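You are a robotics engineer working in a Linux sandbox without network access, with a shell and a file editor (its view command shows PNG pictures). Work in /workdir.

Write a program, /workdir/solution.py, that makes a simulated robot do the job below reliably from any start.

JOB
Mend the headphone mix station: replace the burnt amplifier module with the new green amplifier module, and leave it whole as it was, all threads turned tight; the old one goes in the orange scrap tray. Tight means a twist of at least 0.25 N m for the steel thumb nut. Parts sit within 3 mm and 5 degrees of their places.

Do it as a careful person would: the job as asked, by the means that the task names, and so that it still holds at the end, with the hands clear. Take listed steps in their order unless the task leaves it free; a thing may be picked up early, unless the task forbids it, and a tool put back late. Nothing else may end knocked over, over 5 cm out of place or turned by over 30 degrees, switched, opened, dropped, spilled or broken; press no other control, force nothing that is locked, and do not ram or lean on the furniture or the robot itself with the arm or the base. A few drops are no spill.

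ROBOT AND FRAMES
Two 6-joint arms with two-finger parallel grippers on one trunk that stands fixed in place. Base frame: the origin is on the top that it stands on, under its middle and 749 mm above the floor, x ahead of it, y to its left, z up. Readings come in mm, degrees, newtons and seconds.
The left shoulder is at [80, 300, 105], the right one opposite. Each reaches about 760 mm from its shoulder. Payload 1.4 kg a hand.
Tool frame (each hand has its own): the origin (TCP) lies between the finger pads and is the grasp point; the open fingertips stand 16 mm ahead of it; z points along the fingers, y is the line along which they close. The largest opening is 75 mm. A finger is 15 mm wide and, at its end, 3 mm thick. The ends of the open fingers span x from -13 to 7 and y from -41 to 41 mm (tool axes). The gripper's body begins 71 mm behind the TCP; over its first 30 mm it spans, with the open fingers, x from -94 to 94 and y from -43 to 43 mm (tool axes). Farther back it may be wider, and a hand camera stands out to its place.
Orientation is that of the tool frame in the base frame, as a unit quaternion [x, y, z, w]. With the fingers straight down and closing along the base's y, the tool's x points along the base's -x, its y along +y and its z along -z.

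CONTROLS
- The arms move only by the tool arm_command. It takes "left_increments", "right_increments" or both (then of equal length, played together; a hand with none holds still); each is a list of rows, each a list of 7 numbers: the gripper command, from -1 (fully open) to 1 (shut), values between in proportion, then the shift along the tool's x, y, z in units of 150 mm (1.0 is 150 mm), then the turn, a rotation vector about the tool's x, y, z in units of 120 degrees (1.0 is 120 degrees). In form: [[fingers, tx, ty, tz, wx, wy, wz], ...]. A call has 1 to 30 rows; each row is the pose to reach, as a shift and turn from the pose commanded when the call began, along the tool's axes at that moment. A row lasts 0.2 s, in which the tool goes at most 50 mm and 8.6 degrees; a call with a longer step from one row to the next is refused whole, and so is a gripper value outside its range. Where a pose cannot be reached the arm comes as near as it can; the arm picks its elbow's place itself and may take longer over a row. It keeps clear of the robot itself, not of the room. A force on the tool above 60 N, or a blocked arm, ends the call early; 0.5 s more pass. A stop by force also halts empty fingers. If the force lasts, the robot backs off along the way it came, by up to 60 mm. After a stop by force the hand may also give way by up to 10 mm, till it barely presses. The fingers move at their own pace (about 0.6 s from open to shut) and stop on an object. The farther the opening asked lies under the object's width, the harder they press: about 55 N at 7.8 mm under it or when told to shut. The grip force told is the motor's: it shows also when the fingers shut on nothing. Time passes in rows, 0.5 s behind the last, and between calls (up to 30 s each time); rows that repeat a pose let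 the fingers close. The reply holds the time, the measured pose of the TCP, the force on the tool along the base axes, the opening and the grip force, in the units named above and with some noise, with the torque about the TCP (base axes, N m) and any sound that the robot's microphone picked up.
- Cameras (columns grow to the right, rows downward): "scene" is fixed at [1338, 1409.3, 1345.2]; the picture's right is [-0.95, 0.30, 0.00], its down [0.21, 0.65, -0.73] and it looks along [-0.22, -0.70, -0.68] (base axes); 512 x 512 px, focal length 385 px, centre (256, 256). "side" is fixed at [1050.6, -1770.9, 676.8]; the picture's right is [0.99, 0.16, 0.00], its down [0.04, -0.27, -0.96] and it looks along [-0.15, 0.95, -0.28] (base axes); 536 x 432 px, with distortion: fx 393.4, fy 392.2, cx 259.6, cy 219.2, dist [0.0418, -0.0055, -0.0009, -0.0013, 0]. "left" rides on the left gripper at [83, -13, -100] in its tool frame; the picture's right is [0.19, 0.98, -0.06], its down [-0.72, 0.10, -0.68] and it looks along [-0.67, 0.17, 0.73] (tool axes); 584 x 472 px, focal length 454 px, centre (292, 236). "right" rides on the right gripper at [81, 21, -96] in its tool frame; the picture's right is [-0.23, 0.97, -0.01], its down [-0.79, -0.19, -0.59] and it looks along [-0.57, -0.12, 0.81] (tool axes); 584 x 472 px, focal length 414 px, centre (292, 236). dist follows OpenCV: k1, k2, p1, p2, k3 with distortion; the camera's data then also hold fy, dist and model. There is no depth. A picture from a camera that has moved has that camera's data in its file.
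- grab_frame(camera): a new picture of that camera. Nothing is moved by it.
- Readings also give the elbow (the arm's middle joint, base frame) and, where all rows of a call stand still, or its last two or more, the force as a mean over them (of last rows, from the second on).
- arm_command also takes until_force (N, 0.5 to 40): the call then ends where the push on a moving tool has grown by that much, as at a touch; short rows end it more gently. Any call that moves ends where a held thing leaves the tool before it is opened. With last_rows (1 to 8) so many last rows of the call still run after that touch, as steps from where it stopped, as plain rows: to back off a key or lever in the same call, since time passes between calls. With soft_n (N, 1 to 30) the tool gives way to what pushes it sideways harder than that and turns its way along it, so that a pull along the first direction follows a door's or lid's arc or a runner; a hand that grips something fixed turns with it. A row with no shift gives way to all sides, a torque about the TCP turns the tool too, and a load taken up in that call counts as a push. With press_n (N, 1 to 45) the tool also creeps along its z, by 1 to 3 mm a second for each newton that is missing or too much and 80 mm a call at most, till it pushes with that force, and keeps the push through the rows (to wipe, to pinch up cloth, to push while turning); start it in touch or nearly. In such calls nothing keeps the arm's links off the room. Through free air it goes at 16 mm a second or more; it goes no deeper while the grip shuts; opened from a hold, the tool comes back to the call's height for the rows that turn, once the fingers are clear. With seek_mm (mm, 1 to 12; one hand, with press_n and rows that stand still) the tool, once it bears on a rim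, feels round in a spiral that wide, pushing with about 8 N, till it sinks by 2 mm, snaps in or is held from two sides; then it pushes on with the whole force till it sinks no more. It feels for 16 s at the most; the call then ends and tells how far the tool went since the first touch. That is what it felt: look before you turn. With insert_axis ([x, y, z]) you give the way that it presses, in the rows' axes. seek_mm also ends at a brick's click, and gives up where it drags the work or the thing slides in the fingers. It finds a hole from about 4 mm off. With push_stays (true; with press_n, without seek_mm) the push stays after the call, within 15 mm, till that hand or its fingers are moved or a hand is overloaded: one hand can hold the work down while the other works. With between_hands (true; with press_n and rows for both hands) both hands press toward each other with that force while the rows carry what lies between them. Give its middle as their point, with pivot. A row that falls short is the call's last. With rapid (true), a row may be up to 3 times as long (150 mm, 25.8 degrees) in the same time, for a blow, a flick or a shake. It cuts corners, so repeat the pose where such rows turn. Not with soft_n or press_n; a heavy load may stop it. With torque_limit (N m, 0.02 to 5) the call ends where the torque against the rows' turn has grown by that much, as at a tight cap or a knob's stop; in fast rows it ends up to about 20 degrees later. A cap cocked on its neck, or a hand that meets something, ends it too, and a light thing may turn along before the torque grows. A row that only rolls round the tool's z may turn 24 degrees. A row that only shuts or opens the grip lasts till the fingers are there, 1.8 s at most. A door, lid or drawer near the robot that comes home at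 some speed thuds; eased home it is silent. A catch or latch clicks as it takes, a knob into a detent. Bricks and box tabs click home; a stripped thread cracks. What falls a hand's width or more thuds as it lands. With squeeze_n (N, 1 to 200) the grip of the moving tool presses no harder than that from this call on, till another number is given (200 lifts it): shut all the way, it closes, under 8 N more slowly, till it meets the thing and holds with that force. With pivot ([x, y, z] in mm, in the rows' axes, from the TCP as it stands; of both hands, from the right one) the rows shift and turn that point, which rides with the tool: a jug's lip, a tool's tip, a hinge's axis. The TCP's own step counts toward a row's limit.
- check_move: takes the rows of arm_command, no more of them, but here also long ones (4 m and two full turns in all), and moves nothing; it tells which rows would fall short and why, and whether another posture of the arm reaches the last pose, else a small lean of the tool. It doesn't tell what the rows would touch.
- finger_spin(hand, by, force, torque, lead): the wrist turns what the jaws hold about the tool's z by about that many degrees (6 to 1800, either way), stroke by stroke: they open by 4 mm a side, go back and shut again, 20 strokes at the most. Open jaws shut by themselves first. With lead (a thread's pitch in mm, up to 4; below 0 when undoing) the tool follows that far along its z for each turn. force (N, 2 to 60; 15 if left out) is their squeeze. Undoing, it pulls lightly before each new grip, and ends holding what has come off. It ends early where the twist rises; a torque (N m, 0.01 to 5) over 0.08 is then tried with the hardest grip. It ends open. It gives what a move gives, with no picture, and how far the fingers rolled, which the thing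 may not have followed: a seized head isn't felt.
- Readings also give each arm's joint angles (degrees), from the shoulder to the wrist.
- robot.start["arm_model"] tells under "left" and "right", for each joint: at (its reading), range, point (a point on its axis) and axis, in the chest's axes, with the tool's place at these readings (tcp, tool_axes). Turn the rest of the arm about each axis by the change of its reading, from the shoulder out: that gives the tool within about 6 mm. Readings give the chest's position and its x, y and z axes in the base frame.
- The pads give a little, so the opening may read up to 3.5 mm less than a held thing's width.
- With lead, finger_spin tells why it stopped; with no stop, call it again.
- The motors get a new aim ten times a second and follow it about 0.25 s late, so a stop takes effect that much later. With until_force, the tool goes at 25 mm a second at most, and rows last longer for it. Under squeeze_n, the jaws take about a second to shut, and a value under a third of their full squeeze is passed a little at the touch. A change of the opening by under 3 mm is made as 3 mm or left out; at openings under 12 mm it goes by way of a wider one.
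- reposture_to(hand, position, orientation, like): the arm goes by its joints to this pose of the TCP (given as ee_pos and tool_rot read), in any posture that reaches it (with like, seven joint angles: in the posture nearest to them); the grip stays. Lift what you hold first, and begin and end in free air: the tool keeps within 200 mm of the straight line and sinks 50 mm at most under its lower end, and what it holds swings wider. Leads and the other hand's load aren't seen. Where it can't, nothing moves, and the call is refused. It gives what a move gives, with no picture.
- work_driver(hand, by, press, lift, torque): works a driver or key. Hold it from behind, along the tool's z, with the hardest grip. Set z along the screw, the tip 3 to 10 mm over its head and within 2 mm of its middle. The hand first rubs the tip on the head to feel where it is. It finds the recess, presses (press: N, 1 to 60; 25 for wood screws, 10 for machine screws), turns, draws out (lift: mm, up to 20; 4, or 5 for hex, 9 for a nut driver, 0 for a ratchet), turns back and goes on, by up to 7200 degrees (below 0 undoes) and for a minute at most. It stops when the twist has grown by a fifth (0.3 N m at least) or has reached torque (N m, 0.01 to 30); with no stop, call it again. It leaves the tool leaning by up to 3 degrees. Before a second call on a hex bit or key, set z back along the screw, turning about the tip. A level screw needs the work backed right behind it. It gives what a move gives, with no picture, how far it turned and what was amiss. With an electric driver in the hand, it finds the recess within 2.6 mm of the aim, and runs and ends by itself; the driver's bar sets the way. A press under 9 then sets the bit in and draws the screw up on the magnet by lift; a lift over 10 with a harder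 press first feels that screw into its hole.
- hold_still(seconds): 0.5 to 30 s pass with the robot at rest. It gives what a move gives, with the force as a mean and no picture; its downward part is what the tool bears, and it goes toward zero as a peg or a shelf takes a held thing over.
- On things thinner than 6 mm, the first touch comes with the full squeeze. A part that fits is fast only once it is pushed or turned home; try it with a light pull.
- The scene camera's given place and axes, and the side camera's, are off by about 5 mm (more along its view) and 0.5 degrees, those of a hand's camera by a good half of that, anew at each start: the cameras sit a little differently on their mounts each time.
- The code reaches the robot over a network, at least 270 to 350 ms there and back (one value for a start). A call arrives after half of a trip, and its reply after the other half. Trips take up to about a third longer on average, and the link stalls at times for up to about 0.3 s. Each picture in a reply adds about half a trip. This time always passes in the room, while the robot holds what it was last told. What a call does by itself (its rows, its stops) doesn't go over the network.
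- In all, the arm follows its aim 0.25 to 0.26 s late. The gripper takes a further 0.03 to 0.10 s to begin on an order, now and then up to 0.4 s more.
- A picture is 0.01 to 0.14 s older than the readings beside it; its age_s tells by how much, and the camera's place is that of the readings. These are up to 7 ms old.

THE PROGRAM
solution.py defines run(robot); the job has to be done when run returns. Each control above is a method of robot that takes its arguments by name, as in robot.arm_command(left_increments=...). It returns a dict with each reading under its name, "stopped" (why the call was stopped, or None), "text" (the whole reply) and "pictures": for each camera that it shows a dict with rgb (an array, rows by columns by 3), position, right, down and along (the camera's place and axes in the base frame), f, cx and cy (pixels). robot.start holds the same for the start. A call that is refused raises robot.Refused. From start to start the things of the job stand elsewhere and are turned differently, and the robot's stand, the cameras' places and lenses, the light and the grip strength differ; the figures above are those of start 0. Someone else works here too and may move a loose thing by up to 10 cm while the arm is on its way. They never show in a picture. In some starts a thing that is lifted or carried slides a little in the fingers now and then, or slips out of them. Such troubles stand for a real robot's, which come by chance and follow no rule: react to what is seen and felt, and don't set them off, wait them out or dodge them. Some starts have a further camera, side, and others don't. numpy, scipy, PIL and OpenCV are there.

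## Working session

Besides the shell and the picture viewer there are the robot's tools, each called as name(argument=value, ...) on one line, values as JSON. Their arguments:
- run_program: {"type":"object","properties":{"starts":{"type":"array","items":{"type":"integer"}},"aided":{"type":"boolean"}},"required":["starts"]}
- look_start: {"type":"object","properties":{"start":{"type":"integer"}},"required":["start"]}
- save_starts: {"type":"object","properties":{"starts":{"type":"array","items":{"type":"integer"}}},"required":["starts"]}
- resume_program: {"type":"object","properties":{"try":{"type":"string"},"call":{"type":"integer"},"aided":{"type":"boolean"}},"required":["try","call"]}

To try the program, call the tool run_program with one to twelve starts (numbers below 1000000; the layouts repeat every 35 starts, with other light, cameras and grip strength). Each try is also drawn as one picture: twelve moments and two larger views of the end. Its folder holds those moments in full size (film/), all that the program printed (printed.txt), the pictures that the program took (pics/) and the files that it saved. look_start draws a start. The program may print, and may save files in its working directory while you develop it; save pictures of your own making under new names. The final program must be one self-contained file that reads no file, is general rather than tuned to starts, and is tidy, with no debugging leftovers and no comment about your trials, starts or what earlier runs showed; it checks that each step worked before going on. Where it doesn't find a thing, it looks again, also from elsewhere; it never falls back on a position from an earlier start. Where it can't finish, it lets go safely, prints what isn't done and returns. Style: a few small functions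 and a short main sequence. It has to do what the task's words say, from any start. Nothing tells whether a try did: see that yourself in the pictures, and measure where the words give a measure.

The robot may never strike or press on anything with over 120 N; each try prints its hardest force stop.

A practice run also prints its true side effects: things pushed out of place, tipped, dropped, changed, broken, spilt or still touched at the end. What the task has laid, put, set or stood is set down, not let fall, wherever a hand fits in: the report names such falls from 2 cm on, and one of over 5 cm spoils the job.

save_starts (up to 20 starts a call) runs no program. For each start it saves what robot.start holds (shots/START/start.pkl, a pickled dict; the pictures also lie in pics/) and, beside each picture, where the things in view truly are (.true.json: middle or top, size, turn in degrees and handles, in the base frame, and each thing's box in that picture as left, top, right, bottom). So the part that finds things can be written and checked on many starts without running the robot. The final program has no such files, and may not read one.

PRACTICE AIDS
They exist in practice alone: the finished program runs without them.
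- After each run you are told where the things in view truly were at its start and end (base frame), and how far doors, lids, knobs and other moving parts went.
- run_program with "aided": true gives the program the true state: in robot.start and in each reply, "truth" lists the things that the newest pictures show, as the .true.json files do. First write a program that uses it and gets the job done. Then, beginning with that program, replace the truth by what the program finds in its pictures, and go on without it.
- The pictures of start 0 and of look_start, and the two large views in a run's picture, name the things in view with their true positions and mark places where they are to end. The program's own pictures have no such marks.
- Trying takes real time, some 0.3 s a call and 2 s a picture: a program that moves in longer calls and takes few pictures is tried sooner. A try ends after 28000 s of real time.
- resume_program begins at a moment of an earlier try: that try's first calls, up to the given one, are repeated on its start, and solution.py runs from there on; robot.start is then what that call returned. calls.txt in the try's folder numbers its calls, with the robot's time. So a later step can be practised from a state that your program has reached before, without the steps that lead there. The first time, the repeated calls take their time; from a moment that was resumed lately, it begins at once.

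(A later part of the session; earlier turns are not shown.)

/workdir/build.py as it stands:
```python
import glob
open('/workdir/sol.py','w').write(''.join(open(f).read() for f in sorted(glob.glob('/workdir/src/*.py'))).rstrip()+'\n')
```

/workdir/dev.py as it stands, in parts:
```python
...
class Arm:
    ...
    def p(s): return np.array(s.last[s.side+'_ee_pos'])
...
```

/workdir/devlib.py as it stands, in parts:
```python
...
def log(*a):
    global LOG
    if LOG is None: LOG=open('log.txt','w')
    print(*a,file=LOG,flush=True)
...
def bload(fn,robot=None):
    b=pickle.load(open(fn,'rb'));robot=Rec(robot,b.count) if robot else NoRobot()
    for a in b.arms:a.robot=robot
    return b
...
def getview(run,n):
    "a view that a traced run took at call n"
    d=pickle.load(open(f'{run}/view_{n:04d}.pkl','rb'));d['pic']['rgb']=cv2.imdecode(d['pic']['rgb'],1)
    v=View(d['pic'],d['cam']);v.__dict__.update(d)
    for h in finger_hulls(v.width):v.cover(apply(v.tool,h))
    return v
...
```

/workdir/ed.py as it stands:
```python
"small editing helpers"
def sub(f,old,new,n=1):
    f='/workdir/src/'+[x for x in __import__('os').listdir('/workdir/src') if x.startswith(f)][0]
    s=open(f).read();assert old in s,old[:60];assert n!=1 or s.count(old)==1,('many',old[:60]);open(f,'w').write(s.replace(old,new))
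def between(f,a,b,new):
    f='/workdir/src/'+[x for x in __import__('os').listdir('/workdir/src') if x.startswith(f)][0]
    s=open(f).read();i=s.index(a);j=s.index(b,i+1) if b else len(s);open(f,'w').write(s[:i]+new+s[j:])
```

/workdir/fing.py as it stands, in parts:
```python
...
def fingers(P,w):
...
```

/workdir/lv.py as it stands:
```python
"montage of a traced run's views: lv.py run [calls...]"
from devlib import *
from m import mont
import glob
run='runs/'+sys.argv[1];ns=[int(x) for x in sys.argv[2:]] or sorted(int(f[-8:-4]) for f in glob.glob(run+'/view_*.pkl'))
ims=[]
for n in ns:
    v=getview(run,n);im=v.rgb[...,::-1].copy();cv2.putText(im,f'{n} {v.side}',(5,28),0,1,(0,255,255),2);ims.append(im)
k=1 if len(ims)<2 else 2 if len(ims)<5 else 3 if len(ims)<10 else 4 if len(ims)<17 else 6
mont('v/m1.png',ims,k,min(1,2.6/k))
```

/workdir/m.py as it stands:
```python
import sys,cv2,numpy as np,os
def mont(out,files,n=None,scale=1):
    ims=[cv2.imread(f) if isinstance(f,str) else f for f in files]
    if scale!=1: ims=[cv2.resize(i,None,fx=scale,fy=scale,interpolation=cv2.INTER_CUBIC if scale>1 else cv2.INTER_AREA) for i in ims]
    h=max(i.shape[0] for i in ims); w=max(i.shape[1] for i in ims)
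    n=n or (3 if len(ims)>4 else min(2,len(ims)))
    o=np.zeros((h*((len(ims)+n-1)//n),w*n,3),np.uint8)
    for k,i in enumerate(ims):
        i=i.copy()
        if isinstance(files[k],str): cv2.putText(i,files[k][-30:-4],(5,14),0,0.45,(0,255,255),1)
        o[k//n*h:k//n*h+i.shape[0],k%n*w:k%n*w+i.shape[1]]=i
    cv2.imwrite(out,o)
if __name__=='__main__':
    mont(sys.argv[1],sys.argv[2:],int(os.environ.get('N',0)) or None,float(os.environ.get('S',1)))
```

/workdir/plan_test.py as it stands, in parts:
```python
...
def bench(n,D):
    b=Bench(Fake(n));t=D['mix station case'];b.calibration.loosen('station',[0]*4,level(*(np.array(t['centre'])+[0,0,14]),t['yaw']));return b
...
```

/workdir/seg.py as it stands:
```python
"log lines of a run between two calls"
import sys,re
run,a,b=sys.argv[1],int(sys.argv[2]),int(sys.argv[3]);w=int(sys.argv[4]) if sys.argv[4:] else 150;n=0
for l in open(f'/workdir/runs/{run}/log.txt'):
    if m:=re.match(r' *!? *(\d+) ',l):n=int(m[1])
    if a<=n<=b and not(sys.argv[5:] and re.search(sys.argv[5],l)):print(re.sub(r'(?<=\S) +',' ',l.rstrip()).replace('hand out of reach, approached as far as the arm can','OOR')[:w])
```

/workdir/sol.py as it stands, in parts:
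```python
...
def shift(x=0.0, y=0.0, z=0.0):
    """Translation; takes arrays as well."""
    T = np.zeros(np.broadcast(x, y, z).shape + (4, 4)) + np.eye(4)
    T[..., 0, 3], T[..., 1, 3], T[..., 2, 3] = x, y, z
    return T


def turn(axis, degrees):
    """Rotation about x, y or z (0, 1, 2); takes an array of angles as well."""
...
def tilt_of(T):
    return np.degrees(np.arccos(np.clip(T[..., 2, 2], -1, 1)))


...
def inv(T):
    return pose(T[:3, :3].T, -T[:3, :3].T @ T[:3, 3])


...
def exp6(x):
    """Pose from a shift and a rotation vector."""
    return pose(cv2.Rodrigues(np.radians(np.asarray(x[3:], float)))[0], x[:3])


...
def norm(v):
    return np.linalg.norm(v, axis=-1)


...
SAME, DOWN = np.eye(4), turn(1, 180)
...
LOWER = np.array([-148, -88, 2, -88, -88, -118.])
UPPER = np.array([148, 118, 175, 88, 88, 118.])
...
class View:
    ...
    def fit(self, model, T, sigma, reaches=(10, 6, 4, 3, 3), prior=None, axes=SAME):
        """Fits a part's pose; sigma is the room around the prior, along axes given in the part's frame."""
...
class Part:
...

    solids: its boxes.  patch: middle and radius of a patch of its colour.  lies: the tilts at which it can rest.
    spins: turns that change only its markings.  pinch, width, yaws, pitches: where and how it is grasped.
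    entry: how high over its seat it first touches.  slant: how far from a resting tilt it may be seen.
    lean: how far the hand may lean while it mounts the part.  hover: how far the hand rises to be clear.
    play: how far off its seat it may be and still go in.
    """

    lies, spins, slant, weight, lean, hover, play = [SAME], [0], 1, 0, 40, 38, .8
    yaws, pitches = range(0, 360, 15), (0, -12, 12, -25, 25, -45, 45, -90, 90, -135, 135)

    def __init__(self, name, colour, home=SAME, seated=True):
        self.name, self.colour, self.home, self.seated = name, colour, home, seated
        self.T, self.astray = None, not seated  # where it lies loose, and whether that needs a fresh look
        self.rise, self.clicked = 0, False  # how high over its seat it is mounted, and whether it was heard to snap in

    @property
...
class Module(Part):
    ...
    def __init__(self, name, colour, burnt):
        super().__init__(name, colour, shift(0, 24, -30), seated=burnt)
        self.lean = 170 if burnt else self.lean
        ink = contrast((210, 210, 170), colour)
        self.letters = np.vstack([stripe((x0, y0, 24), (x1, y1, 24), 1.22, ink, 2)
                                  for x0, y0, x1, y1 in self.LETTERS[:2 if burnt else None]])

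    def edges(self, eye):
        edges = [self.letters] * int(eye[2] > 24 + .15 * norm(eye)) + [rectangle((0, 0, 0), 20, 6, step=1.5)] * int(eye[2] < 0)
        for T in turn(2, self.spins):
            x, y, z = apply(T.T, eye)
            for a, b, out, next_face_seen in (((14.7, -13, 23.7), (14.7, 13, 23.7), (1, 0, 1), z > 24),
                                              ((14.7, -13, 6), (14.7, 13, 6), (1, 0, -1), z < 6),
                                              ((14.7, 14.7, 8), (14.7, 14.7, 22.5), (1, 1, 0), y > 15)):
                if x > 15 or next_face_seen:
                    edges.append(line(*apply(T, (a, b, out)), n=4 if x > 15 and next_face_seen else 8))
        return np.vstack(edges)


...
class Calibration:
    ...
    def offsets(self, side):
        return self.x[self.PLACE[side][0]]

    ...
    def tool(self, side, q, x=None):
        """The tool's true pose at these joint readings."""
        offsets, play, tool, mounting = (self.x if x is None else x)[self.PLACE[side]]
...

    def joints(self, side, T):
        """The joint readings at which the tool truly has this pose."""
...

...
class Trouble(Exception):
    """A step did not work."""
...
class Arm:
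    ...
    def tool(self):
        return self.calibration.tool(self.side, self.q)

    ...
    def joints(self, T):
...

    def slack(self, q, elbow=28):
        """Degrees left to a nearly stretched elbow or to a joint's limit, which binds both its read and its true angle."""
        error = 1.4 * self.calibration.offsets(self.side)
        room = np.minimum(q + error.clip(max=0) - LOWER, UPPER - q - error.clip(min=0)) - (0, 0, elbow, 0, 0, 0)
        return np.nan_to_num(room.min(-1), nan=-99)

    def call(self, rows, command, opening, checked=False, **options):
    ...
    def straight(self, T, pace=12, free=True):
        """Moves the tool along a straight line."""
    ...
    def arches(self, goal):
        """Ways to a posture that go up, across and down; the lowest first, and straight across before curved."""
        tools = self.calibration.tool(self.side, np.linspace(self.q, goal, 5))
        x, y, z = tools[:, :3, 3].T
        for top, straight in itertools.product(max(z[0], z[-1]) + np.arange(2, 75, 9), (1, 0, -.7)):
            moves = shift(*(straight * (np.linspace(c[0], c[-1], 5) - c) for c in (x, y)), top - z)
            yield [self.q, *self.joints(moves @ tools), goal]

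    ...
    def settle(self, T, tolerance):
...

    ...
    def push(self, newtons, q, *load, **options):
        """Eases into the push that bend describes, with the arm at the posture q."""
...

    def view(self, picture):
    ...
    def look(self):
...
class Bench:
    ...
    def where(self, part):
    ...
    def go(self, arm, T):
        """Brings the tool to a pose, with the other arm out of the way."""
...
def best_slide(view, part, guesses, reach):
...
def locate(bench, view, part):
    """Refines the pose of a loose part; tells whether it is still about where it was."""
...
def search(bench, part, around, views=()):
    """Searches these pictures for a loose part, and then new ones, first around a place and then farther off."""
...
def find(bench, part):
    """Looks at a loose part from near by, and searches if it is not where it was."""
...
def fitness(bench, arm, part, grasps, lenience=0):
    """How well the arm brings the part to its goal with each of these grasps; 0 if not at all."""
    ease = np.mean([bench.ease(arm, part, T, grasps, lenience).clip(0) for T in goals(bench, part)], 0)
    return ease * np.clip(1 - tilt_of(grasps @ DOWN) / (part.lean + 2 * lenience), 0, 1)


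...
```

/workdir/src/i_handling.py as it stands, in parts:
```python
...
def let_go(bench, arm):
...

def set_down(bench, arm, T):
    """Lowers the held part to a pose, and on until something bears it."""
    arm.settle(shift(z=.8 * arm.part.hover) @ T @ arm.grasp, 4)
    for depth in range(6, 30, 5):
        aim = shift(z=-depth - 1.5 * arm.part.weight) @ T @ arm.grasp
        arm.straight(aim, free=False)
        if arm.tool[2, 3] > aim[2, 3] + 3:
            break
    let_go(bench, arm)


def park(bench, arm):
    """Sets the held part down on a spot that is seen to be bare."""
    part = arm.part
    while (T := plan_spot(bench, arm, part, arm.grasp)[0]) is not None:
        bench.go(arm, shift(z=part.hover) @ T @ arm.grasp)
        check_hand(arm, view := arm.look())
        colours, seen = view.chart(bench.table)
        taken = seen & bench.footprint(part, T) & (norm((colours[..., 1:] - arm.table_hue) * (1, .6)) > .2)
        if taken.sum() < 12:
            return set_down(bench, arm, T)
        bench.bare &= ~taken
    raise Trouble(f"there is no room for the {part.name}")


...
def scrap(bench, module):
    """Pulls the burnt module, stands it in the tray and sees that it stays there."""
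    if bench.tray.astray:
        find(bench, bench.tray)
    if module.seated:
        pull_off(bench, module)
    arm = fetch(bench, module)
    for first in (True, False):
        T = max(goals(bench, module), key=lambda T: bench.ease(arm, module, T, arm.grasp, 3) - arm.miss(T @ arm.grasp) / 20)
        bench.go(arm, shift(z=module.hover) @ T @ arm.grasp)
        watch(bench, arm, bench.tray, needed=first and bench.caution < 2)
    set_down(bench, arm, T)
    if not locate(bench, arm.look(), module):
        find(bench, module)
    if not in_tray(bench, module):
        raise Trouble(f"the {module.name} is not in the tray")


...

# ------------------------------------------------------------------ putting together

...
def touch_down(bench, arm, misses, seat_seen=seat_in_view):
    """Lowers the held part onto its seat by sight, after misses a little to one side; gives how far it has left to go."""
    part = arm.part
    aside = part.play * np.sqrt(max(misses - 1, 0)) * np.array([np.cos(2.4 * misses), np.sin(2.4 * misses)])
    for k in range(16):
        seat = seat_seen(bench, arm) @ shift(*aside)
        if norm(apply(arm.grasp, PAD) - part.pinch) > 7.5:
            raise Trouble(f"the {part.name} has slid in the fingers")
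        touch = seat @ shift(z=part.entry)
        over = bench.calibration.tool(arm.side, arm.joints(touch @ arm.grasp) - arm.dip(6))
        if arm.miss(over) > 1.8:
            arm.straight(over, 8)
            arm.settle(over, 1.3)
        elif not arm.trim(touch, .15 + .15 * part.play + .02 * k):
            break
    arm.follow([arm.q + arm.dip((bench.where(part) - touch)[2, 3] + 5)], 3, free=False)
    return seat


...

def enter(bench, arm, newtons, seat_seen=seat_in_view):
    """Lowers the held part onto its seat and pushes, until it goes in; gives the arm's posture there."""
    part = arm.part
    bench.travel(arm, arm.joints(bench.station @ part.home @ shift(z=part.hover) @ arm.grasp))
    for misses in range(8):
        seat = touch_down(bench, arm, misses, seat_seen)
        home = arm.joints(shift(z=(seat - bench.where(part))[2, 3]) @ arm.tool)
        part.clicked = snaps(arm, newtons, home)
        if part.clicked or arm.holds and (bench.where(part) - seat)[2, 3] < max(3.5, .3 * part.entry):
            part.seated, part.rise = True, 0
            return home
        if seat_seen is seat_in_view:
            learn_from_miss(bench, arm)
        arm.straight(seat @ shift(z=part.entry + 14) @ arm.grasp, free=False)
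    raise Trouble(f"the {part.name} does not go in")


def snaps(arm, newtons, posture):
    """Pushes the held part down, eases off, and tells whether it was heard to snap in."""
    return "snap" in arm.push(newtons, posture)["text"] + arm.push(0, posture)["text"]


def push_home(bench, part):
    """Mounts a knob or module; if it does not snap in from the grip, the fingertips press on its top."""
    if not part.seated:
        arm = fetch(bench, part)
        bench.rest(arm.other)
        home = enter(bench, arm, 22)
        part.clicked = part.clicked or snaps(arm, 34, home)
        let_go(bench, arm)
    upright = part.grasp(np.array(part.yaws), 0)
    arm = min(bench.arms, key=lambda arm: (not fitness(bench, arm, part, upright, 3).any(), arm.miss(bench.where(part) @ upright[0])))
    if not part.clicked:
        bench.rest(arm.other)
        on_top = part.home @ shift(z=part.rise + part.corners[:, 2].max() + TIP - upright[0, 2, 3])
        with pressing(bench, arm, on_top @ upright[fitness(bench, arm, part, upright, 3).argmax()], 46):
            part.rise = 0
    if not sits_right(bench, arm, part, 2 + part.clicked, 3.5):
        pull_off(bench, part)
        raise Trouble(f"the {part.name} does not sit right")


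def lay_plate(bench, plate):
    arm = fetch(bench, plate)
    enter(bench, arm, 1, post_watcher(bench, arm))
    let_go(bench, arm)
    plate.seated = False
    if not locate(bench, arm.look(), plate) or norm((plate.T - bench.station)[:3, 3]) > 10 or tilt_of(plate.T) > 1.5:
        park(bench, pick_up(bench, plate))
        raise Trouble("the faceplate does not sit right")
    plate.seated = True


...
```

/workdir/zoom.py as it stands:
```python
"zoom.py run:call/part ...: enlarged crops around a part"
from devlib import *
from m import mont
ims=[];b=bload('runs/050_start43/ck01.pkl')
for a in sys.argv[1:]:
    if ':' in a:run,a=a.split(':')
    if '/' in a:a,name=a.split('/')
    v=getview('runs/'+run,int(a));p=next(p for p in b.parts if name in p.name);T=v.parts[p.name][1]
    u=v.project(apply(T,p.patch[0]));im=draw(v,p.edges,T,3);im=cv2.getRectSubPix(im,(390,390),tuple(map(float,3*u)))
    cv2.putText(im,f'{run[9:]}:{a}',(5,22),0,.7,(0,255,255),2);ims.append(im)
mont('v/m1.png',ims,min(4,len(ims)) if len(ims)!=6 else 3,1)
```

```bash
cd /workdir && cat > x2.py <<'E'
from ed import *
sub('e_arm','''    def slack(self, q, elbow=28):
        """Degrees left to a nearly stretched elbow or to a joint's limit, which binds both its read and its true angle."""
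        error = 1.4 * self.calibration.offsets(self.side)
        room = np.minimum(q + error.clip(max=0) - LOWER, UPPER - q - error.clip(min=0)) - (0, 0, elbow, 0, 0, 0)
        return np.nan_to_num(room.min(-1), nan=-99)
''','''    def limits(self, margin):
        """The joints' lower and upper limits, which bind both their read and their true angles."""
        error = 1.4 * self.calibration.offsets(self.side)
        return LOWER - error.clip(max=0) + margin, UPPER - error.clip(min=0) - margin

    def slack(self, q, elbow=28):
        """Degrees left to a nearly stretched elbow or to a joint's limit."""
        lower, upper = self.limits((0, 0, elbow, 0, 0, 0))
        return np.nan_to_num(np.minimum(q - lower, upper - q).min(-1), nan=-99)
''')
sub('e_arm','*self.joints(moves @ tools), goal]','*self.joints(moves @ tools).clip(*self.limits(1.5)), goal]')
E
python x2.py && python build.py && OMP_NUM_THREADS=1 python rt.py | tail -40; python seg.py 052_start37 575 600 150 | head -20;  python seg.py 052_start39 583 587 150 | head -8
```

```text
051_start57 608 new module [  2. 115.  34.  30.  30.]
051_start64 592 burnt module [ 2. 70. 15. 54. 54.]
051_start68 282 white knob [  3. 129.  23. 228. 228.]
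051_start68 1032 white knob [  3. 104.  23. 237. 237.]
051_start70 618 faceplate [  6.  48.   4. 171. 183.]
051_start70 689 burnt module [ 6. 11. 26. 58. 78.]
051_start70 717 new module [ 3. 92.  7.  0. 99.]
052_start37 667 new module [  6.  53.   0. 117. 120.]
052_start37 700 new module [  6.  51.   0. 108. 108.]
052_start39 536 faceplate [  2.  18.  14. 117. 144.]
052_start39 722 faceplate [  3.   4.  13. 133. 144.]
052_start40 612 new module [ 6. 22. 29. 84. 84.]
052_start41 687 faceplate [  2.  39.  16.  42. 105.]
229 215 229 [  5.78  12.98   1.44 155.35 160.13]
    575 t1044 > let_go right
  579 t1049 > pick_up burnt module
   579 plan_pick burnt module = left (0.0 4.6 29.0 y-90.0 t155.0)
   579 t1049 > take left burnt module (0.0 4.6 29.0 y-90.0 t155.0)
     587 track burnt module (411.0 -106.3 -0.0 y48.6 t0.3) = M0.91/62 (408.2 -104.8 1.1 y140.0 t0.5)
    587 locate burnt module = True (408.2 -104.8 1.1 y140.0 t0.5)
    587 x take: the burnt module is not where it was
   587 x pick_up: the burnt module is not where it was
  587 x fetch: the burnt module is not where it was
 587 x scrap: the burnt module is not where it was
587 t1066 > recover
 591 t1070 > find_station
  596 sight right 0.84/407 [ 0.56 -0.4 -0.63 0.04 0.08 0.09] moved [ 0.2 -0.2 0.03]
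596 t1080 > scrap burnt module
 596 t1080 > fetch burnt module
  596 t1080 > pick_up burnt module
   596 t1080 > find burnt module
     599 track burnt module (408.2 -104.8 1.1 y140.0 t0.5) = M0.96/65 (409.1 -107.1 0.9 y49.0 t2.6)
     599 detect_near burnt module (408.2 -104.8 1.1 y140.0 t0.5) = M0.96/65 (409.1 -107.1 0.9 y49.0 t2.6)
     599 track burnt module (409.1 -107.1 0.9 y49.0 t2.6) = M0.96/65 (409.1 -107.1 1.0 y49.0 t2.6)
     587 track burnt module (145.1 -2.2 -3.7 y176.7 t0.3) = M0.07/4 (141.5 6.5 9.5 y-5.9 t2.6)
     587 detect_near burnt module (145.1 -2.2 -3.7 y176.7 t0.3) = M0.00/0 (174.5 -26.8 7.7 y26.6 t7.0)
    587 locate burnt module = False (145.1 -2.2 -3.7 y176.7 t0.3)
    587 x take: the burnt module is not where it was
   587 x pick_up: the burnt module is not where it was
  587 x fetch: the burnt module is not where it was
 587 x scrap: the burnt module is not where it was
587 t1044 > recover
```

```bash
cd /workdir && cat > x2.py <<'E'
from ed import *
sub('c_parts','''        self.lean = 170 if burnt else self.lean
''','''        if burnt:
            self.lean, self.spins = 170, [0]
''')
sub('c_parts','for T in turn(2, self.spins):','for T in turn(2, self.yaws):')
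E
python x2.py && python build.py; f(){ python seg.py $1 $2 $3 200 'sight|trim|learn|track|detect|> |plan_|pick_up|fetch' | sed 's/<function seat_in_view at 0x7.//; s/M0\.\([0-9/]*\) (.*) \[/M\1 [/; s/\(push [a-z]* [0-9]*\) \[[^]]*\]/\1/; s/= ([^)]*) F/F/' | awk '/check_hand/{k=$6 $7 $8; if(k==last)next; last=k}1' | cut -c1-120; }; f 052_start37 645 660;  f 052_start37 770 843 | tail -32; f 052_start38 740 788;  f 052_start42 600 636
```

```text
    647 check_hand left = M88/30 [ 0.13 8.35 29.67 -37.58 -36.05 -86.42] w29.2
   650 check_hand left = M88/28 [ 0.21 7.79 29.52 -34.28 -34.53 -85.25] w29.2
   653 check_hand left = M94/30 [ 0.22 7.34 29.38 -34.24 -35.37 -84.83] w29.2
   656 check_hand left = M90/28 [ -0.1 8.77 28.24 -37.56 -36.29 -85.74] w29.2
   658 check_hand left = M73/46 [ 6.03 -3.35 15.59 -39.97 -46.31 -71.09] w29.0
   658 x touch_down: the new module has slid in the fingers
  658 x enter: the new module has slid in the fingers
 658 x push_home: the new module has slid in the fingers
   770 check_hand left = M64/46 [ -0.19 6.78 28.21 -33.86 34.11 85.55] w29.0
  783 touch_down left 3  F[-1. 4.7 5.5] w29.0 seat[-0.28 -0.39 9.83 -0.02 -0.07 -0.49]
  784 push left 22 = F[ 0.4 -0.3 29.4] w29.0 seat[ 5.11 1.96 1.94 1.06 -1.95 -0.33]
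  785 push left 0 = F[-1. -0.1 4.7] w29.0 seat[-3.57 -1.02 10.3 -0.19 1.17 -0.41]
   788 check_hand left = M65/47 [ -0.17 6.9 28.47 -33.68 33.82 85.65] w29.0
   792 check_hand left = M70/46 [ -0.14 7.2 33.72 -37.7 30.09 84.09] w29.0
   792 x touch_down: the new module has slid in the fingers
  792 x enter: the new module has slid in the fingers
 792 x push_home: the new module has slid in the fingers
  800 check_hand left = M85/55 [ -0.42 7.07 32.75 -37.46 29.05 82.65] w29.0
    817 locate new module = True (281.4 475.0 -0.2 y-169.7 t1.1)
    821 locate new module = True (282.2 473.8 0.1 y-170.3 t1.0)
    825 check_hand left = M94/74 [ 0.03 0.24 27. 0.36 0.08 -89.64] w29.2
  838 touch_down left 0  F[-1.5 2.1 2.3] w29.2 seat[-0.82 0.24 6.1 -0.16 0.11 0.08]
  839 push left 22 = F[-0.7 -0.3 24.5] w29.2 seat[-0.39 -0.67 0.04 -0.54 -0.23 0.16]
  840 push left 0 = F[ 0.8 -1.1 4.4] w29.2 seat[-0.89 0.41 2.74 -0.14 0.28 0.1 ]
 840 enter left 22 = [-53.69 30.95 84.66 68.24 1.89 -52.91]
   ! 841 ['heard: snap']
 841 push left 34 = F[-1.9 3.1 33. ] w29.2 seat[ 1.85 0.07 -7.72 -0.33 -0.88 0.04]
 842 push left 0 = F[ 2.6 -1.1 2.1] w29.2 seat[-0.45 0.44 0.27 -0.22 0.27 0.08]
   741 check_hand left = M69/51 [ 6.06 -0.24 27.72 -35.75 -1.79 -175.22] w29.1
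  746 touch_down left 1  F[-1.1 1.1 0.6] w29.1 seat[-1.13 -0.3 5.58 -0.22 0.38 0.04]
  747 push left 22 = F[-0.1 2. 24.4] w29.1 seat[ 3.72 -0.71 1.23 -0.07 -0.75 0.15]
  748 push left 0 = F[-1.9 4.6 2.1] w29.1 seat[-1.34 0.62 5.37 0.26 0.55 0.14]
   751 check_hand left = M65/48 [ 7.39 -0.08 28.43 -35.75 -1.79 -175.22] w29.1
   753 check_hand left = M74/55 [ 6.36 -0.24 27.88 -35.63 -1.57 -175.34] w29.1
  760 touch_down left 2  F[-0.7 0.7 1.3] w29.1 seat[-1.4 0.1 6.45 -0.05 0.44 -0.08]
  761 push left 22 = F[-1.9 2.6 24. ] w29.1 seat[ 3.17 -0.88 1.17 0.04 -0.74 -0.1 ]
  762 push left 0 = F[-1.1 0.4 2.5] w29.1 seat[-1.62 0.94 5.73 0.43 0.77 0.02]
   765 check_hand left = M66/49 [ 7.37 -0.12 28.43 -35.63 -1.57 -175.33] w29.1
   767 check_hand left = M72/53 [ 6.32 -0.17 27.88 -36.27 -1.93 -175.35] w29.1
   769 check_hand left = M70/52 [ 6.32 -0.16 27.88 -36.27 -1.93 -175.35] w29.1
  778 touch_down left 3  F[-2.7 7.4 -0.9] w29.1 seat[ 0.12 0.99 6.6 0.25 0.01 -0.4 ]
  779 push left 22 = F[ 0.5 3.8 21.1] w29.1 seat[ 4.05 0.02 0.12 0.13 -0.86 -0.43]
  780 push left 0 = F[-0.1 1.2 0.1] w29.1 seat[-0.11 1.13 2.86 0.56 0.2 -0.33]
 780 enter left 22 = [-63.78 41.28 68.91 50.75 -4.78 -2.71] cpu3
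   ! 781 ['heard: snap']
 781 push left 34 = F[-2.2 5.4 28.7] w29.1 seat[ 8.98 -1.56 -10.11 -0.11 -2.41 -0.18]
 782 push left 0 = F[-0.3 2.6 0.4] w29.1 seat[ 0.26 1.41 0.38 0.73 -0.03 -0.26]
   601 check_hand right = M87/68 [ 0.17 0.43 26.89 -0.18 0.39 90.6 ] w29.0
  608 touch_down right 0  F[-1.7 -1.1 4.9] w29.0 seat[ 0.33 0.07 6.23 -0.91 -0.42 -0.03]
  609 push right 22 = F[-0.7 0.2 24.7] w29.0 seat[ 1.19 0.64 1.5 -0.9 -0.71 -0.07]
  610 push right 0 = F[1.5 1.1 3.4] w29.0 seat[ 0.3 0.18 3.56 -0.99 -0.42 -0.08]
   613 check_hand right = M80/65 [ 0.43 1.53 25.46 -0.18 0.39 90.6 ] w29.0
  616 touch_down right 1  F[-1.2 -1.1 5.8] w29.0 seat[-0.3 0.75 6.85 -0.96 -0.16 -0.14]
  617 push right 22 = F[ 0.1 2.1 27.3] w29.0 seat[ 1.83 -0.44 4.24 -1.14 -0.58 -0.1 ]
  618 push right 0 = F[ 0.2 -0.1 4.7] w29.0 seat[-1.23 0.59 7.22 -0.91 0.11 0.02]
   619 check_hand right = M85/68 [ 0.3 1.02 26.16 -0.32 0.32 90.66] w29.0
   621 check_hand right = M81/64 [ 0.07 0.36 27.02 -0.53 0.46 90.41] w29.0
  629 touch_down right 2  F[-1.1 -1.3 5.6] w29.0 seat[ 0.02 -0.05 5.77 -0.38 0.12 0.09]
  630 push right 22 = F[ 0.2 2.4 25. ] w29.0 seat[ 2.3 -0.06 0.55 -0.33 -0.26 0.13]
  631 push right 0 = F[-1. 0. 3.7] w29.0 seat[ 0.18 -0.13 2.98 -0.29 0.16 0.2 ]
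 631 enter right 22 = [ 18.75 -1.22 126.12 54.26 -1.03 29.92] cpu2
   ! 632 ['heard: snap']
 632 push right 34 = F[-0.2 -0.6 33.7] w29.0 seat[ 3.06 -1.97 -4.8 -0.83 -0.74 0.26]
 633 push right 0 = F[-0.2 0.7 3. ] w29.0 seat[ 0.37 -0.07 0.8 -0.28 0.14 0.17]
```

```bash
cd /workdir && cat > td.py <<'E'
"touch-downs against the lean of the grasp"
from devlib import *
import glob,re
R={}
for run in sorted(glob.glob('runs/04[5-9]_*')+glob.glob('runs/05*')):
    g=None
    if not os.path.exists(run+'/log.txt'):continue
    for l in open(run+'/log.txt'):
        if l.startswith('=='):k=int(l.split()[1])
        elif 'check_hand' in l and '[' in l:g=np.array(re.search(r'\[(.*)\]',l)[1].split(),float)
        elif ' touch_down ' in l and ' x ' not in l:R.setdefault((k,run),[]).append(round(float(tilt_of(exp6(g)))))
for name,ks in (('module',[10]),('nuts',[12,13]),('knobs',range(14,19))):
    print(name,*[f'{v[0]}:{len(v)}' if len(v)>1 else v[0] for v in sorted(v for (k,r),v in R.items() if k in ks)])
E
python td.py;  python seg.py 052_start38 698 735 170 'sight|track|detect|> ' | cut -c1-150 | head -20; python seg.py 052_start37 634 645 170 'sight|track|detect|> ' | cut -c1-150 | head; grep -E 'plan_pick new|plan_spot .* new' runs/052_start37/log.txt | cut -c1-150
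```

```text
module 0 0 0 0 0 0:3 1 1 1 1 1 1 1:2 1:2 1:2 12 12:2 13:3 20 24 24:4 25 25 25:2 44:5
nuts 0 0 0 0 0 0 0 0 0 0 0 0 0 0 0 0 0 0 0 0 0 0 0 0 0 0 0 0 0 0 0 0 0 0 0:2 1 1 1 1 1 1 1 1 14
knobs 0 0 0 0 0 0 0 0 0 0 0 0 0 0 0 0 0 0 0 0 0 0 0 0 0 0 0 0 0 0 0 0 0 0 0 0 0 0 0 0 0 0 0 0 0 0 0 0 0 0 0 0 0 0 1 1 1 1 1 1 1 1 1 1 1 1 1 1 1 1 1 1 1 1 1 1 1 1 1 1 1 1 1 1 1 1 1 1:3 2 3:8 12 12 12 12 13 13 25 25 25 25:2
 698 locate burnt module = True (272.0 206.6 8.8 y133.2 t1.7)
== 10 plug in the new module
   698 plan_pick new module = left (4.6 -0.0 29.0 y180.0 t155.0)
    704 locate new module = True (417.3 240.1 5.6 y-133.9 t0.3)
    708 locate new module = True (416.9 237.9 5.0 y-135.5 t0.6)
    711 check_hand left = M0.77/56 (416.6 238.0 5.4 y-135.6 t1.4) [ 5.46 -0.38 27.16 -38.44 -1.63 -175.53] w29.1
   714 check_hand left = M0.71/52 (415.4 238.8 41.6 y-135.6 t1.0) [ 5.46 -0.38 27.16 -38.44 -1.63 -175.53] w29.1
  714 pick_up new module = left
 714 fetch new module = left
   717 check_hand left = M0.73/53 (275.7 -156.5 46.6 y117.9 t0.8) [ 5.32 -0.32 27.3 -36.89 -1.83 -174.97] w29.1
   723 check_hand left = M0.66/48 (276.6 -159.8 17.8 y118.7 t0.6) [ 5.32 -0.32 27.3 -36.89 -1.83 -174.97] w29.1
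   724 trim left (276.5 -158.3 12.2 y118.9 t0.0) 0.24 = True [-0.98 0.06 5.07 -0.06 0.47 0.02]
   725 check_hand left = M0.66/48 (276.9 -159.2 17.3 y119.0 t0.5) [ 5.32 -0.32 27.3 -36.89 -1.83 -174.97] w29.1
   726 trim left (276.5 -158.2 12.2 y119.0 t0.0) 0.26 = True [-1.01 -1.13 5.13 -0.15 0.45 0.11]
   727 check_hand left = M0.67/49 (278.0 -158.6 17.3 y119.1 t0.5) [ 5.32 -0.32 27.3 -36.89 -1.83 -174.97] w29.1
   728 trim left (276.6 -158.2 12.2 y119.0 t0.0) 0.28 = True [-0.85 0.34 5.13 -0.08 0.44 -0.02]
   729 check_hand left = M0.68/50 (276.7 -159.1 17.4 y118.9 t0.4) [ 5.32 -0.32 27.3 -36.89 -1.83 -174.97] w29.1
   730 trim left (276.6 -158.2 12.2 y119.0 t0.0) 0.30 = True [-0.96 0.14 5.13 -0.15 0.47 0.02]
   731 check_hand left = M0.63/46 (277.0 -159.1 17.4 y119.0 t0.5) [ 5.32 -0.32 27.3 -36.89 -1.83 -174.97] w29.1
   731 trim left (276.6 -158.2 12.2 y119.0 t0.0) 0.32 = False [-0.94 0.21 5.14 -0.16 0.46 0.01]
 634 locate burnt module = True (233.0 222.2 13.2 y143.7 t1.3)
== 10 plug in the new module
    634 plan_spot left new module (0.0 7.8 28.8 y-90.0 t135.0) = (311.5 473.0 -0.5 y-173.2 t0.0) 316.19
   634 plan_pick new module = left (0.0 7.8 28.8 y-90.0 t135.0)
    638 locate new module = True (420.3 158.6 1.7 y73.4 t20.4)
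    642 locate new module = True (420.9 159.0 1.0 y73.5 t19.8)
    634 plan_spot  left new module (0.0 7.8 28.8 y-90.0 t135.0) = (311.5 473.0 -0.5 y-173.2 t0.0) 316.19  
  663 plan_spot  left new module (6.0 -3.3 15.6 y-81.6 t123.1) = (344.9 426.6 17.5 y-139.8 t90.0) 119.34  
    679 plan_spot  left new module (0.0 7.8 28.8 y90.0 t135.0) = (308.8 459.7 -0.1 y52.4 t0.0) 316.01  
  797 plan_spot  left new module (-0.1 7.2 33.7 y102.8 t136.3) = (280.3 474.4 -0.8 y-169.3 t0.0) 316.70  
```

```bash
cd /workdir && cat > x2.py <<'E'
from ed import *
sub('h_planning','(part.lean + 2 * lenience)','(part.lean + lenience)')
sub('c_parts','[SAME], [0], 1, 0, 40, 38, .8','[SAME], [0], 1, 0, 36, 38, .8')
sub('i_handling','''def enter(bench, arm, newtons, seat_seen=seat_in_view):
    """Lowers the held part onto its seat and pushes, until it goes in; gives the arm's posture there."""
''','''def enter(bench, arm, pushes, seat_seen=seat_in_view):
    """Lowers the held part onto its seat and pushes, until it goes in; a part that is in but has not snapped is pushed again."""
''')
sub('i_handling','''        part.clicked = snaps(arm, newtons, home)
        if part.clicked or arm.holds and (bench.where(part) - seat)[2, 3] < max(3.5, .3 * part.entry):
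            part.seated, part.rise = True, 0
            return home
''','''        for newtons in pushes:
            part.clicked = "snap" in arm.push(newtons, home)["text"] + arm.push(0, home)["text"]
            height = (bench.where(part) - seat)[2, 3] if arm.holds else part.entry
            if part.clicked or height > max(4.5, .4 * part.entry):
                break
        if part.clicked or height < max(3.5, .3 * part.entry):
            part.seated, part.rise = True, 0
            return
''')
between('i_handling','def snaps(','def push_home(','')
sub('i_handling','''        home = enter(bench, arm, 22)
        part.clicked = part.clicked or snaps(arm, 34, home)
''','''        enter(bench, arm, (22, 34))
''')
sub('i_handling','enter(bench, arm, 1, post','enter(bench, arm, [1], post')
sub('i_handling','''by sight, after misses a little to one side; gives how far it has left to go."""''','''by sight, after misses a little to one side; gives the seat aimed at."""''')
E
cat ed.py; python x2.py && python build.py && grep -n -B4 -A6 "^def push_home" src/i_handling.py; grep -E '^(21[0-7]|33[4-8]) ' runs/052_start38/joints.txt | awk '{print $1,$2,$3,$4,"goal-q:",$17-$29,$18-$30,$19-$31,$20-$32,$21-$33,"F",$47,$48,$49}'; python zoom.py 052_start38:210/green 331/white 717/new 731 1058/yellow 1123
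```

```text
"small editing helpers"
def sub(f,old,new,n=1):
    f='/workdir/src/'+[x for x in __import__('os').listdir('/workdir/src') if x.startswith(f)][0]
    s=open(f).read();assert old in s,old[:60];assert n!=1 or s.count(old)==1,('many',old[:60]);open(f,'w').write(s.replace(old,new))
def between(f,a,b,new):
    f='/workdir/src/'+[x for x in __import__('os').listdir('/workdir/src') if x.startswith(f)][0]
    s=open(f).read();i=s.index(a);j=s.index(b,i+1) if b else len(s);open(f,'w').write(s[:i]+new+s[j:])
322-        arm.straight(seat @ shift(z=part.entry + 14) @ arm.grasp, free=False)
323-    raise Trouble(f"the {part.name} does not go in")
324-
325-
326:def push_home(bench, part):
327-    """Mounts a knob or module; if it does not snap in from the grip, the fingertips press on its top."""
328-    if not part.seated:
329-        arm = fetch(bench, part)
330-        bench.rest(arm.other)
331-        enter(bench, arm, (22, 34))
332-        let_go(bench, arm)
211 right nudge/follow 2 goal-q: 0.309 1.439 1.544 -2.178 -1.877 F 4.8 0.3 17.0
212 right nudge/follow 2 goal-q: 0.51 1.797 1.12 -1.715 -1.376 F 3.7 -1.3 15.0
213 right nudge/follow 2 goal-q: 0.503 1.806 1.114 -1.699 -1.443 F 3.1 -1.6 15.0
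214 right nudge/follow 2 goal-q: 0.433 1.71 1.018 -1.498 -1.352 F 1.4 -4.7 20.1
215 right nudge/follow 2 goal-q: 0.426 1.652 0.621 -1.536 -1.296 F 4.3 -4.7 25.4
334 right travel/follow 16 goal-q: 0.244 0.115 0.33 -0.004 0.419 F -2.6 -0.6 -0.7
336 right nudge/follow 2 goal-q: 0.07 -0.064 -0.3 0.594 -0.241 F -3.3 -0.3 0.2
338 right straight/follow 5 goal-q: -0.029 1.016 0.761 -2.43 2.627 F -0.7 -0.6 6.3
```

View /workdir/v/m1.png

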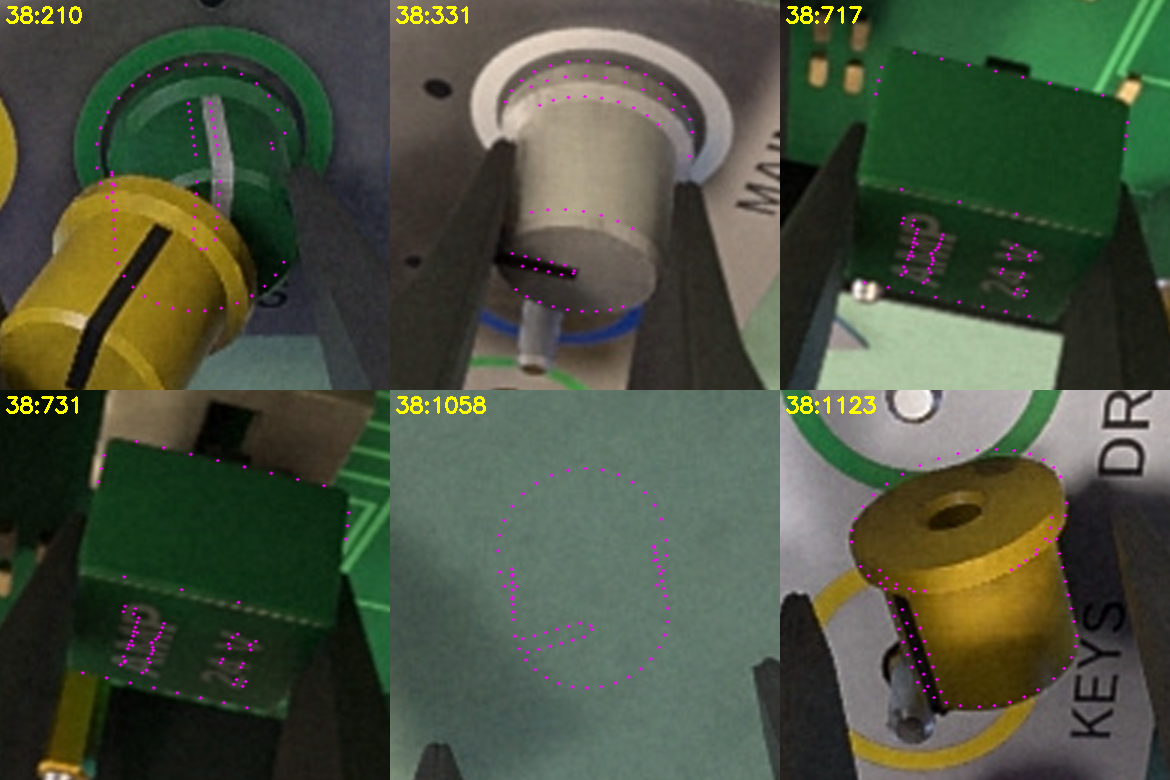

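```bash
cd /workdir && python seg.py 052_start38 180 206 150 'track|detect' | cut -c1-140; python lv.py 052_start38 $(ls runs/052_start38/view_0{18,19,20,21,22}* | sed 's/.*view_0//;s/.pkl//' | head -9)
```

```text
 180 push right -7 [ 31.16 17.86 98.46 61.69 -0.43 -27.19] = F[ 0.1 -0.5 -9.4] w19.9 seat[0.06 1.33 1.4 0.14 0.38 0.03]
 181 push right -10 [ 31.16 17.86 98.46 61.69 -0.43 -27.19] = F[ 0.5 -2.1 -12.4] w19.9 seat[-0.3 1.44 1.89 0.16 0.29 -0.09]
 182 push right -13 [ 31.16 17.86 98.46 61.69 -0.43 -27.19] = F[ 1.6 0.1 -13. ] w19.9 seat[0.23 1.32 2.08 0.1 0.29 0.01]
 183 push right -16 [ 31.16 17.86 98.46 61.69 -0.43 -27.19] = F[ 1. -1.5 -16.4] w19.9 seat[ 0.39 1.44 2.28 0.13 0.36 -0.04]
 184 push right -19 [ 31.16 17.86 98.46 61.69 -0.43 -27.19] = F[ 1.7 -1.6 -21. ] w19.9 seat[ 0.38 1.44 2.58 0.11 0.37 -0.38]
   ! 185 ['heard: pop']
 185 push right -22 [ 31.16 17.86 98.46 61.69 -0.43 -27.19] = F[-1.1 -1. -2. ] w19.9 seat[ 0.2 1.38 39.86 -3.08 0.58 -0.31]
 187 push left 0 [-73.81 24.39 109.61 5.31 -52.1 -30.2 ] 0 0 15.80 = F[-0.2 2.4 -0.3] w0.0 (29.2 -2.2 12.8 y-140.0 t63.1)
 190 check_hand right = M0.98/46 (348.4 -167.8 76.1 y119.0 t0.4) [ -0.31 0.75 21.23 -0.79 -1.49 -59.65] w19.9
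 190 sight right 0.87/298 [-0.78 0.26 -0.05 0.01 -0.01 -0.2 ] moved [-0.06 0.05 -0.02]
190 t371 > pick_up yellow knob
190 pick_up yellow knob = right
190 t371 > park right
 190 plan_spot right yellow knob (-0.3 0.7 21.2 y-56.0 t178.4) = (280.0 37.9 -5.5 y-175.7 t0.0) 330.00
 195 check_hand right = M1.00/47 (281.0 37.5 33.2 y-176.2 t0.3) [ -0.31 0.75 21.23 -0.79 -1.49 -59.65] w19.9
 195 t382 > set_down right (280.0 37.9 -5.5 y-175.7 t0.0)
  198 t386 > let_go right
== 3 take off the green knob
202 t390 > pull_off green knob
 202 plan_hold green knob = right (0.1 -0.2 21.6 y-75.0 t178.7) (61.0 9.4 13.4 y-51.9 t141.5) -25.55 cpu3
 202 t390 > take right green knob (0.1 -0.2 21.6 y-75.0 t178.7)
  206 sight right 0.91/360 [-0.24 1.07 0.22 0.2 -0.06 -0.21] moved [-0.02 0.09 -0.02]ls: cannot access 'runs/052_start38/view_018*': No such file or directory
```

View /workdir/v/m1.png

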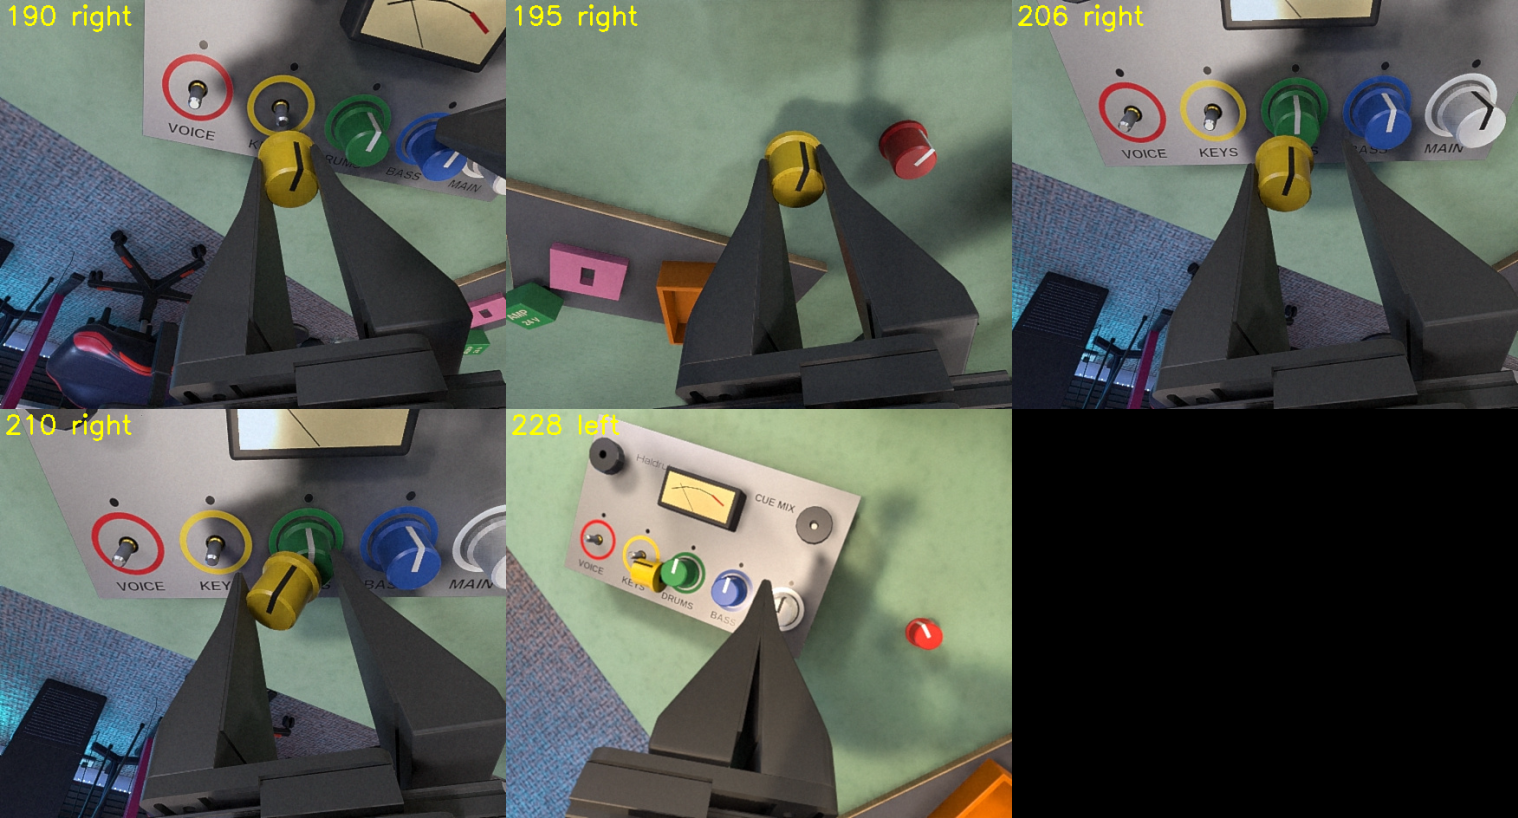

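```bash
cd /workdir && cat > x2.py <<'E'
from ed import *
between('i_handling','def set_down(','def park(','''def clings(arm, part, view):
    """Whether a part that was let go still hangs on one of the open fingers."""
    poses = arm.tool @ shift(y=np.array([-.5, .5]) * (arm.width - part.width)) @ inv(arm.grasp)
    return view.fit(part.edges, best_slide(view, part, poses, 15), [1, 1, 1, 5, 5, 5], (6, 4, 3, 3)).worth > 1.3


def set_down(bench, arm, T):
    """Lowers the held part to a pose until something bears it, lets go or else wipes it off, and sees that it stays."""
    part = arm.part
    arm.settle(shift(z=.8 * part.hover) @ T @ arm.grasp, 4)
    for depth in range(6, 30, 5):
        aim = shift(z=-depth - 1.5 * part.weight) @ T @ arm.grasp
        arm.straight(aim, free=False)
        if arm.tool[2, 3] > aim[2, 3] + 3:
            break
    let_go(bench, arm)
    for depth in (3, 8, 13):
        if not clings(arm, part, view := arm.look()):
            break
        arm.straight(shift(z=-depth) @ aim, free=False)
        arm.straight(shift(z=part.hover) @ T @ arm.grasp, free=False)
    if not locate(bench, view, part):
        part.astray = True
        find(bench, part)
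    if norm((part.T - T)[:2, 3]) > 32:
        raise Trouble(f"the {part.name} has not stayed where it was set down")


''')
between('i_handling','''    if not locate(bench, arm.look(), module):''','# ------------------------------------------------------------------ putting together','''

''')
sub('i_handling','"""Pulls the burnt module, stands it in the tray and sees that it stays there."""','"""Pulls the burnt module and stands it in the middle of the tray."""')
E
python x2.py && python build.py && grep -n "in_tray" src/*.py; grep -n -A22 "^def scrap" src/i_handling.py; cat > x.py <<'E'
from devlib import *
import glob,re,types
b=bload('runs/052_start38/ck01.pkl')
def worth(v,part,grasp):
    poses = v.tool @ shift(y=np.array([-.5, .5]) * (v.width - part.width)) @ inv(grasp)
    return round(float(v.fit(part.edges, best_slide(v, part, poses, 15), [1, 1, 1, 5, 5, 5], (6, 4, 3, 3)).worth),1)
v=getview('runs/052_start38',206);print(worth(v,b.knobs[1],getview('runs/052_start38',195).grasp))
R={}
for run in sorted(glob.glob('runs/052_*')):
    want=None
    for l in open(run+'/log.txt'):
        if '> take' in l:want=1
        elif want and (m:=re.match(r' *(\d+) locate (.*) = True',l)):
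            want=0;v=getview(run,int(m[1]));part=next(p for p in b.parts if p.name==m[2])
            R.setdefault(type(part).__name__,[]).append(worth(v,part,inv(shift(z=part.hover)@v.parts[m[2]][1])@v.tool))
for k in R:print(k,len(R[k]),sorted(R[k])[-5:])
E
OMP_NUM_THREADS=1 python x.py
```

```text
230:def scrap(bench, module):
231-    """Pulls the burnt module and stands it in the middle of the tray."""
232-    if bench.tray.astray:
233-        find(bench, bench.tray)
234-    if module.seated:
235-        pull_off(bench, module)
236-    arm = fetch(bench, module)
237-    for first in (True, False):
238-        T = max(goals(bench, module), key=lambda T: bench.ease(arm, module, T, arm.grasp, 3) - arm.miss(T @ arm.grasp) / 20)
239-        bench.go(arm, shift(z=module.hover) @ T @ arm.grasp)
240-        watch(bench, arm, bench.tray, needed=first and bench.caution < 2)
241-    set_down(bench, arm, T)
242-
243-
244-# ------------------------------------------------------------------ putting together
245-
246-
247-def seat_in_view(bench, arm):
248-    """Where the seat of the held part lies, by the camera on the same hand."""
249-    check_hand(arm, view := arm.look())
250-    if not sight(bench, arm, view):
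251-        raise Trouble("the station is not where it was")
252-    return bench.station @ arm.part.home
3.0Traceback (most recent call last):
  File "/workdir/x.py", line 14, in <module>
    want=0;v=getview(run,int(m[1]));part=next(p for p in b.parts if p.name==m[2])
                                         ~~~~^^^^^^^^^^^^^^^^^^^^^^^^^^^^^^^^^^^^
StopIteration
```

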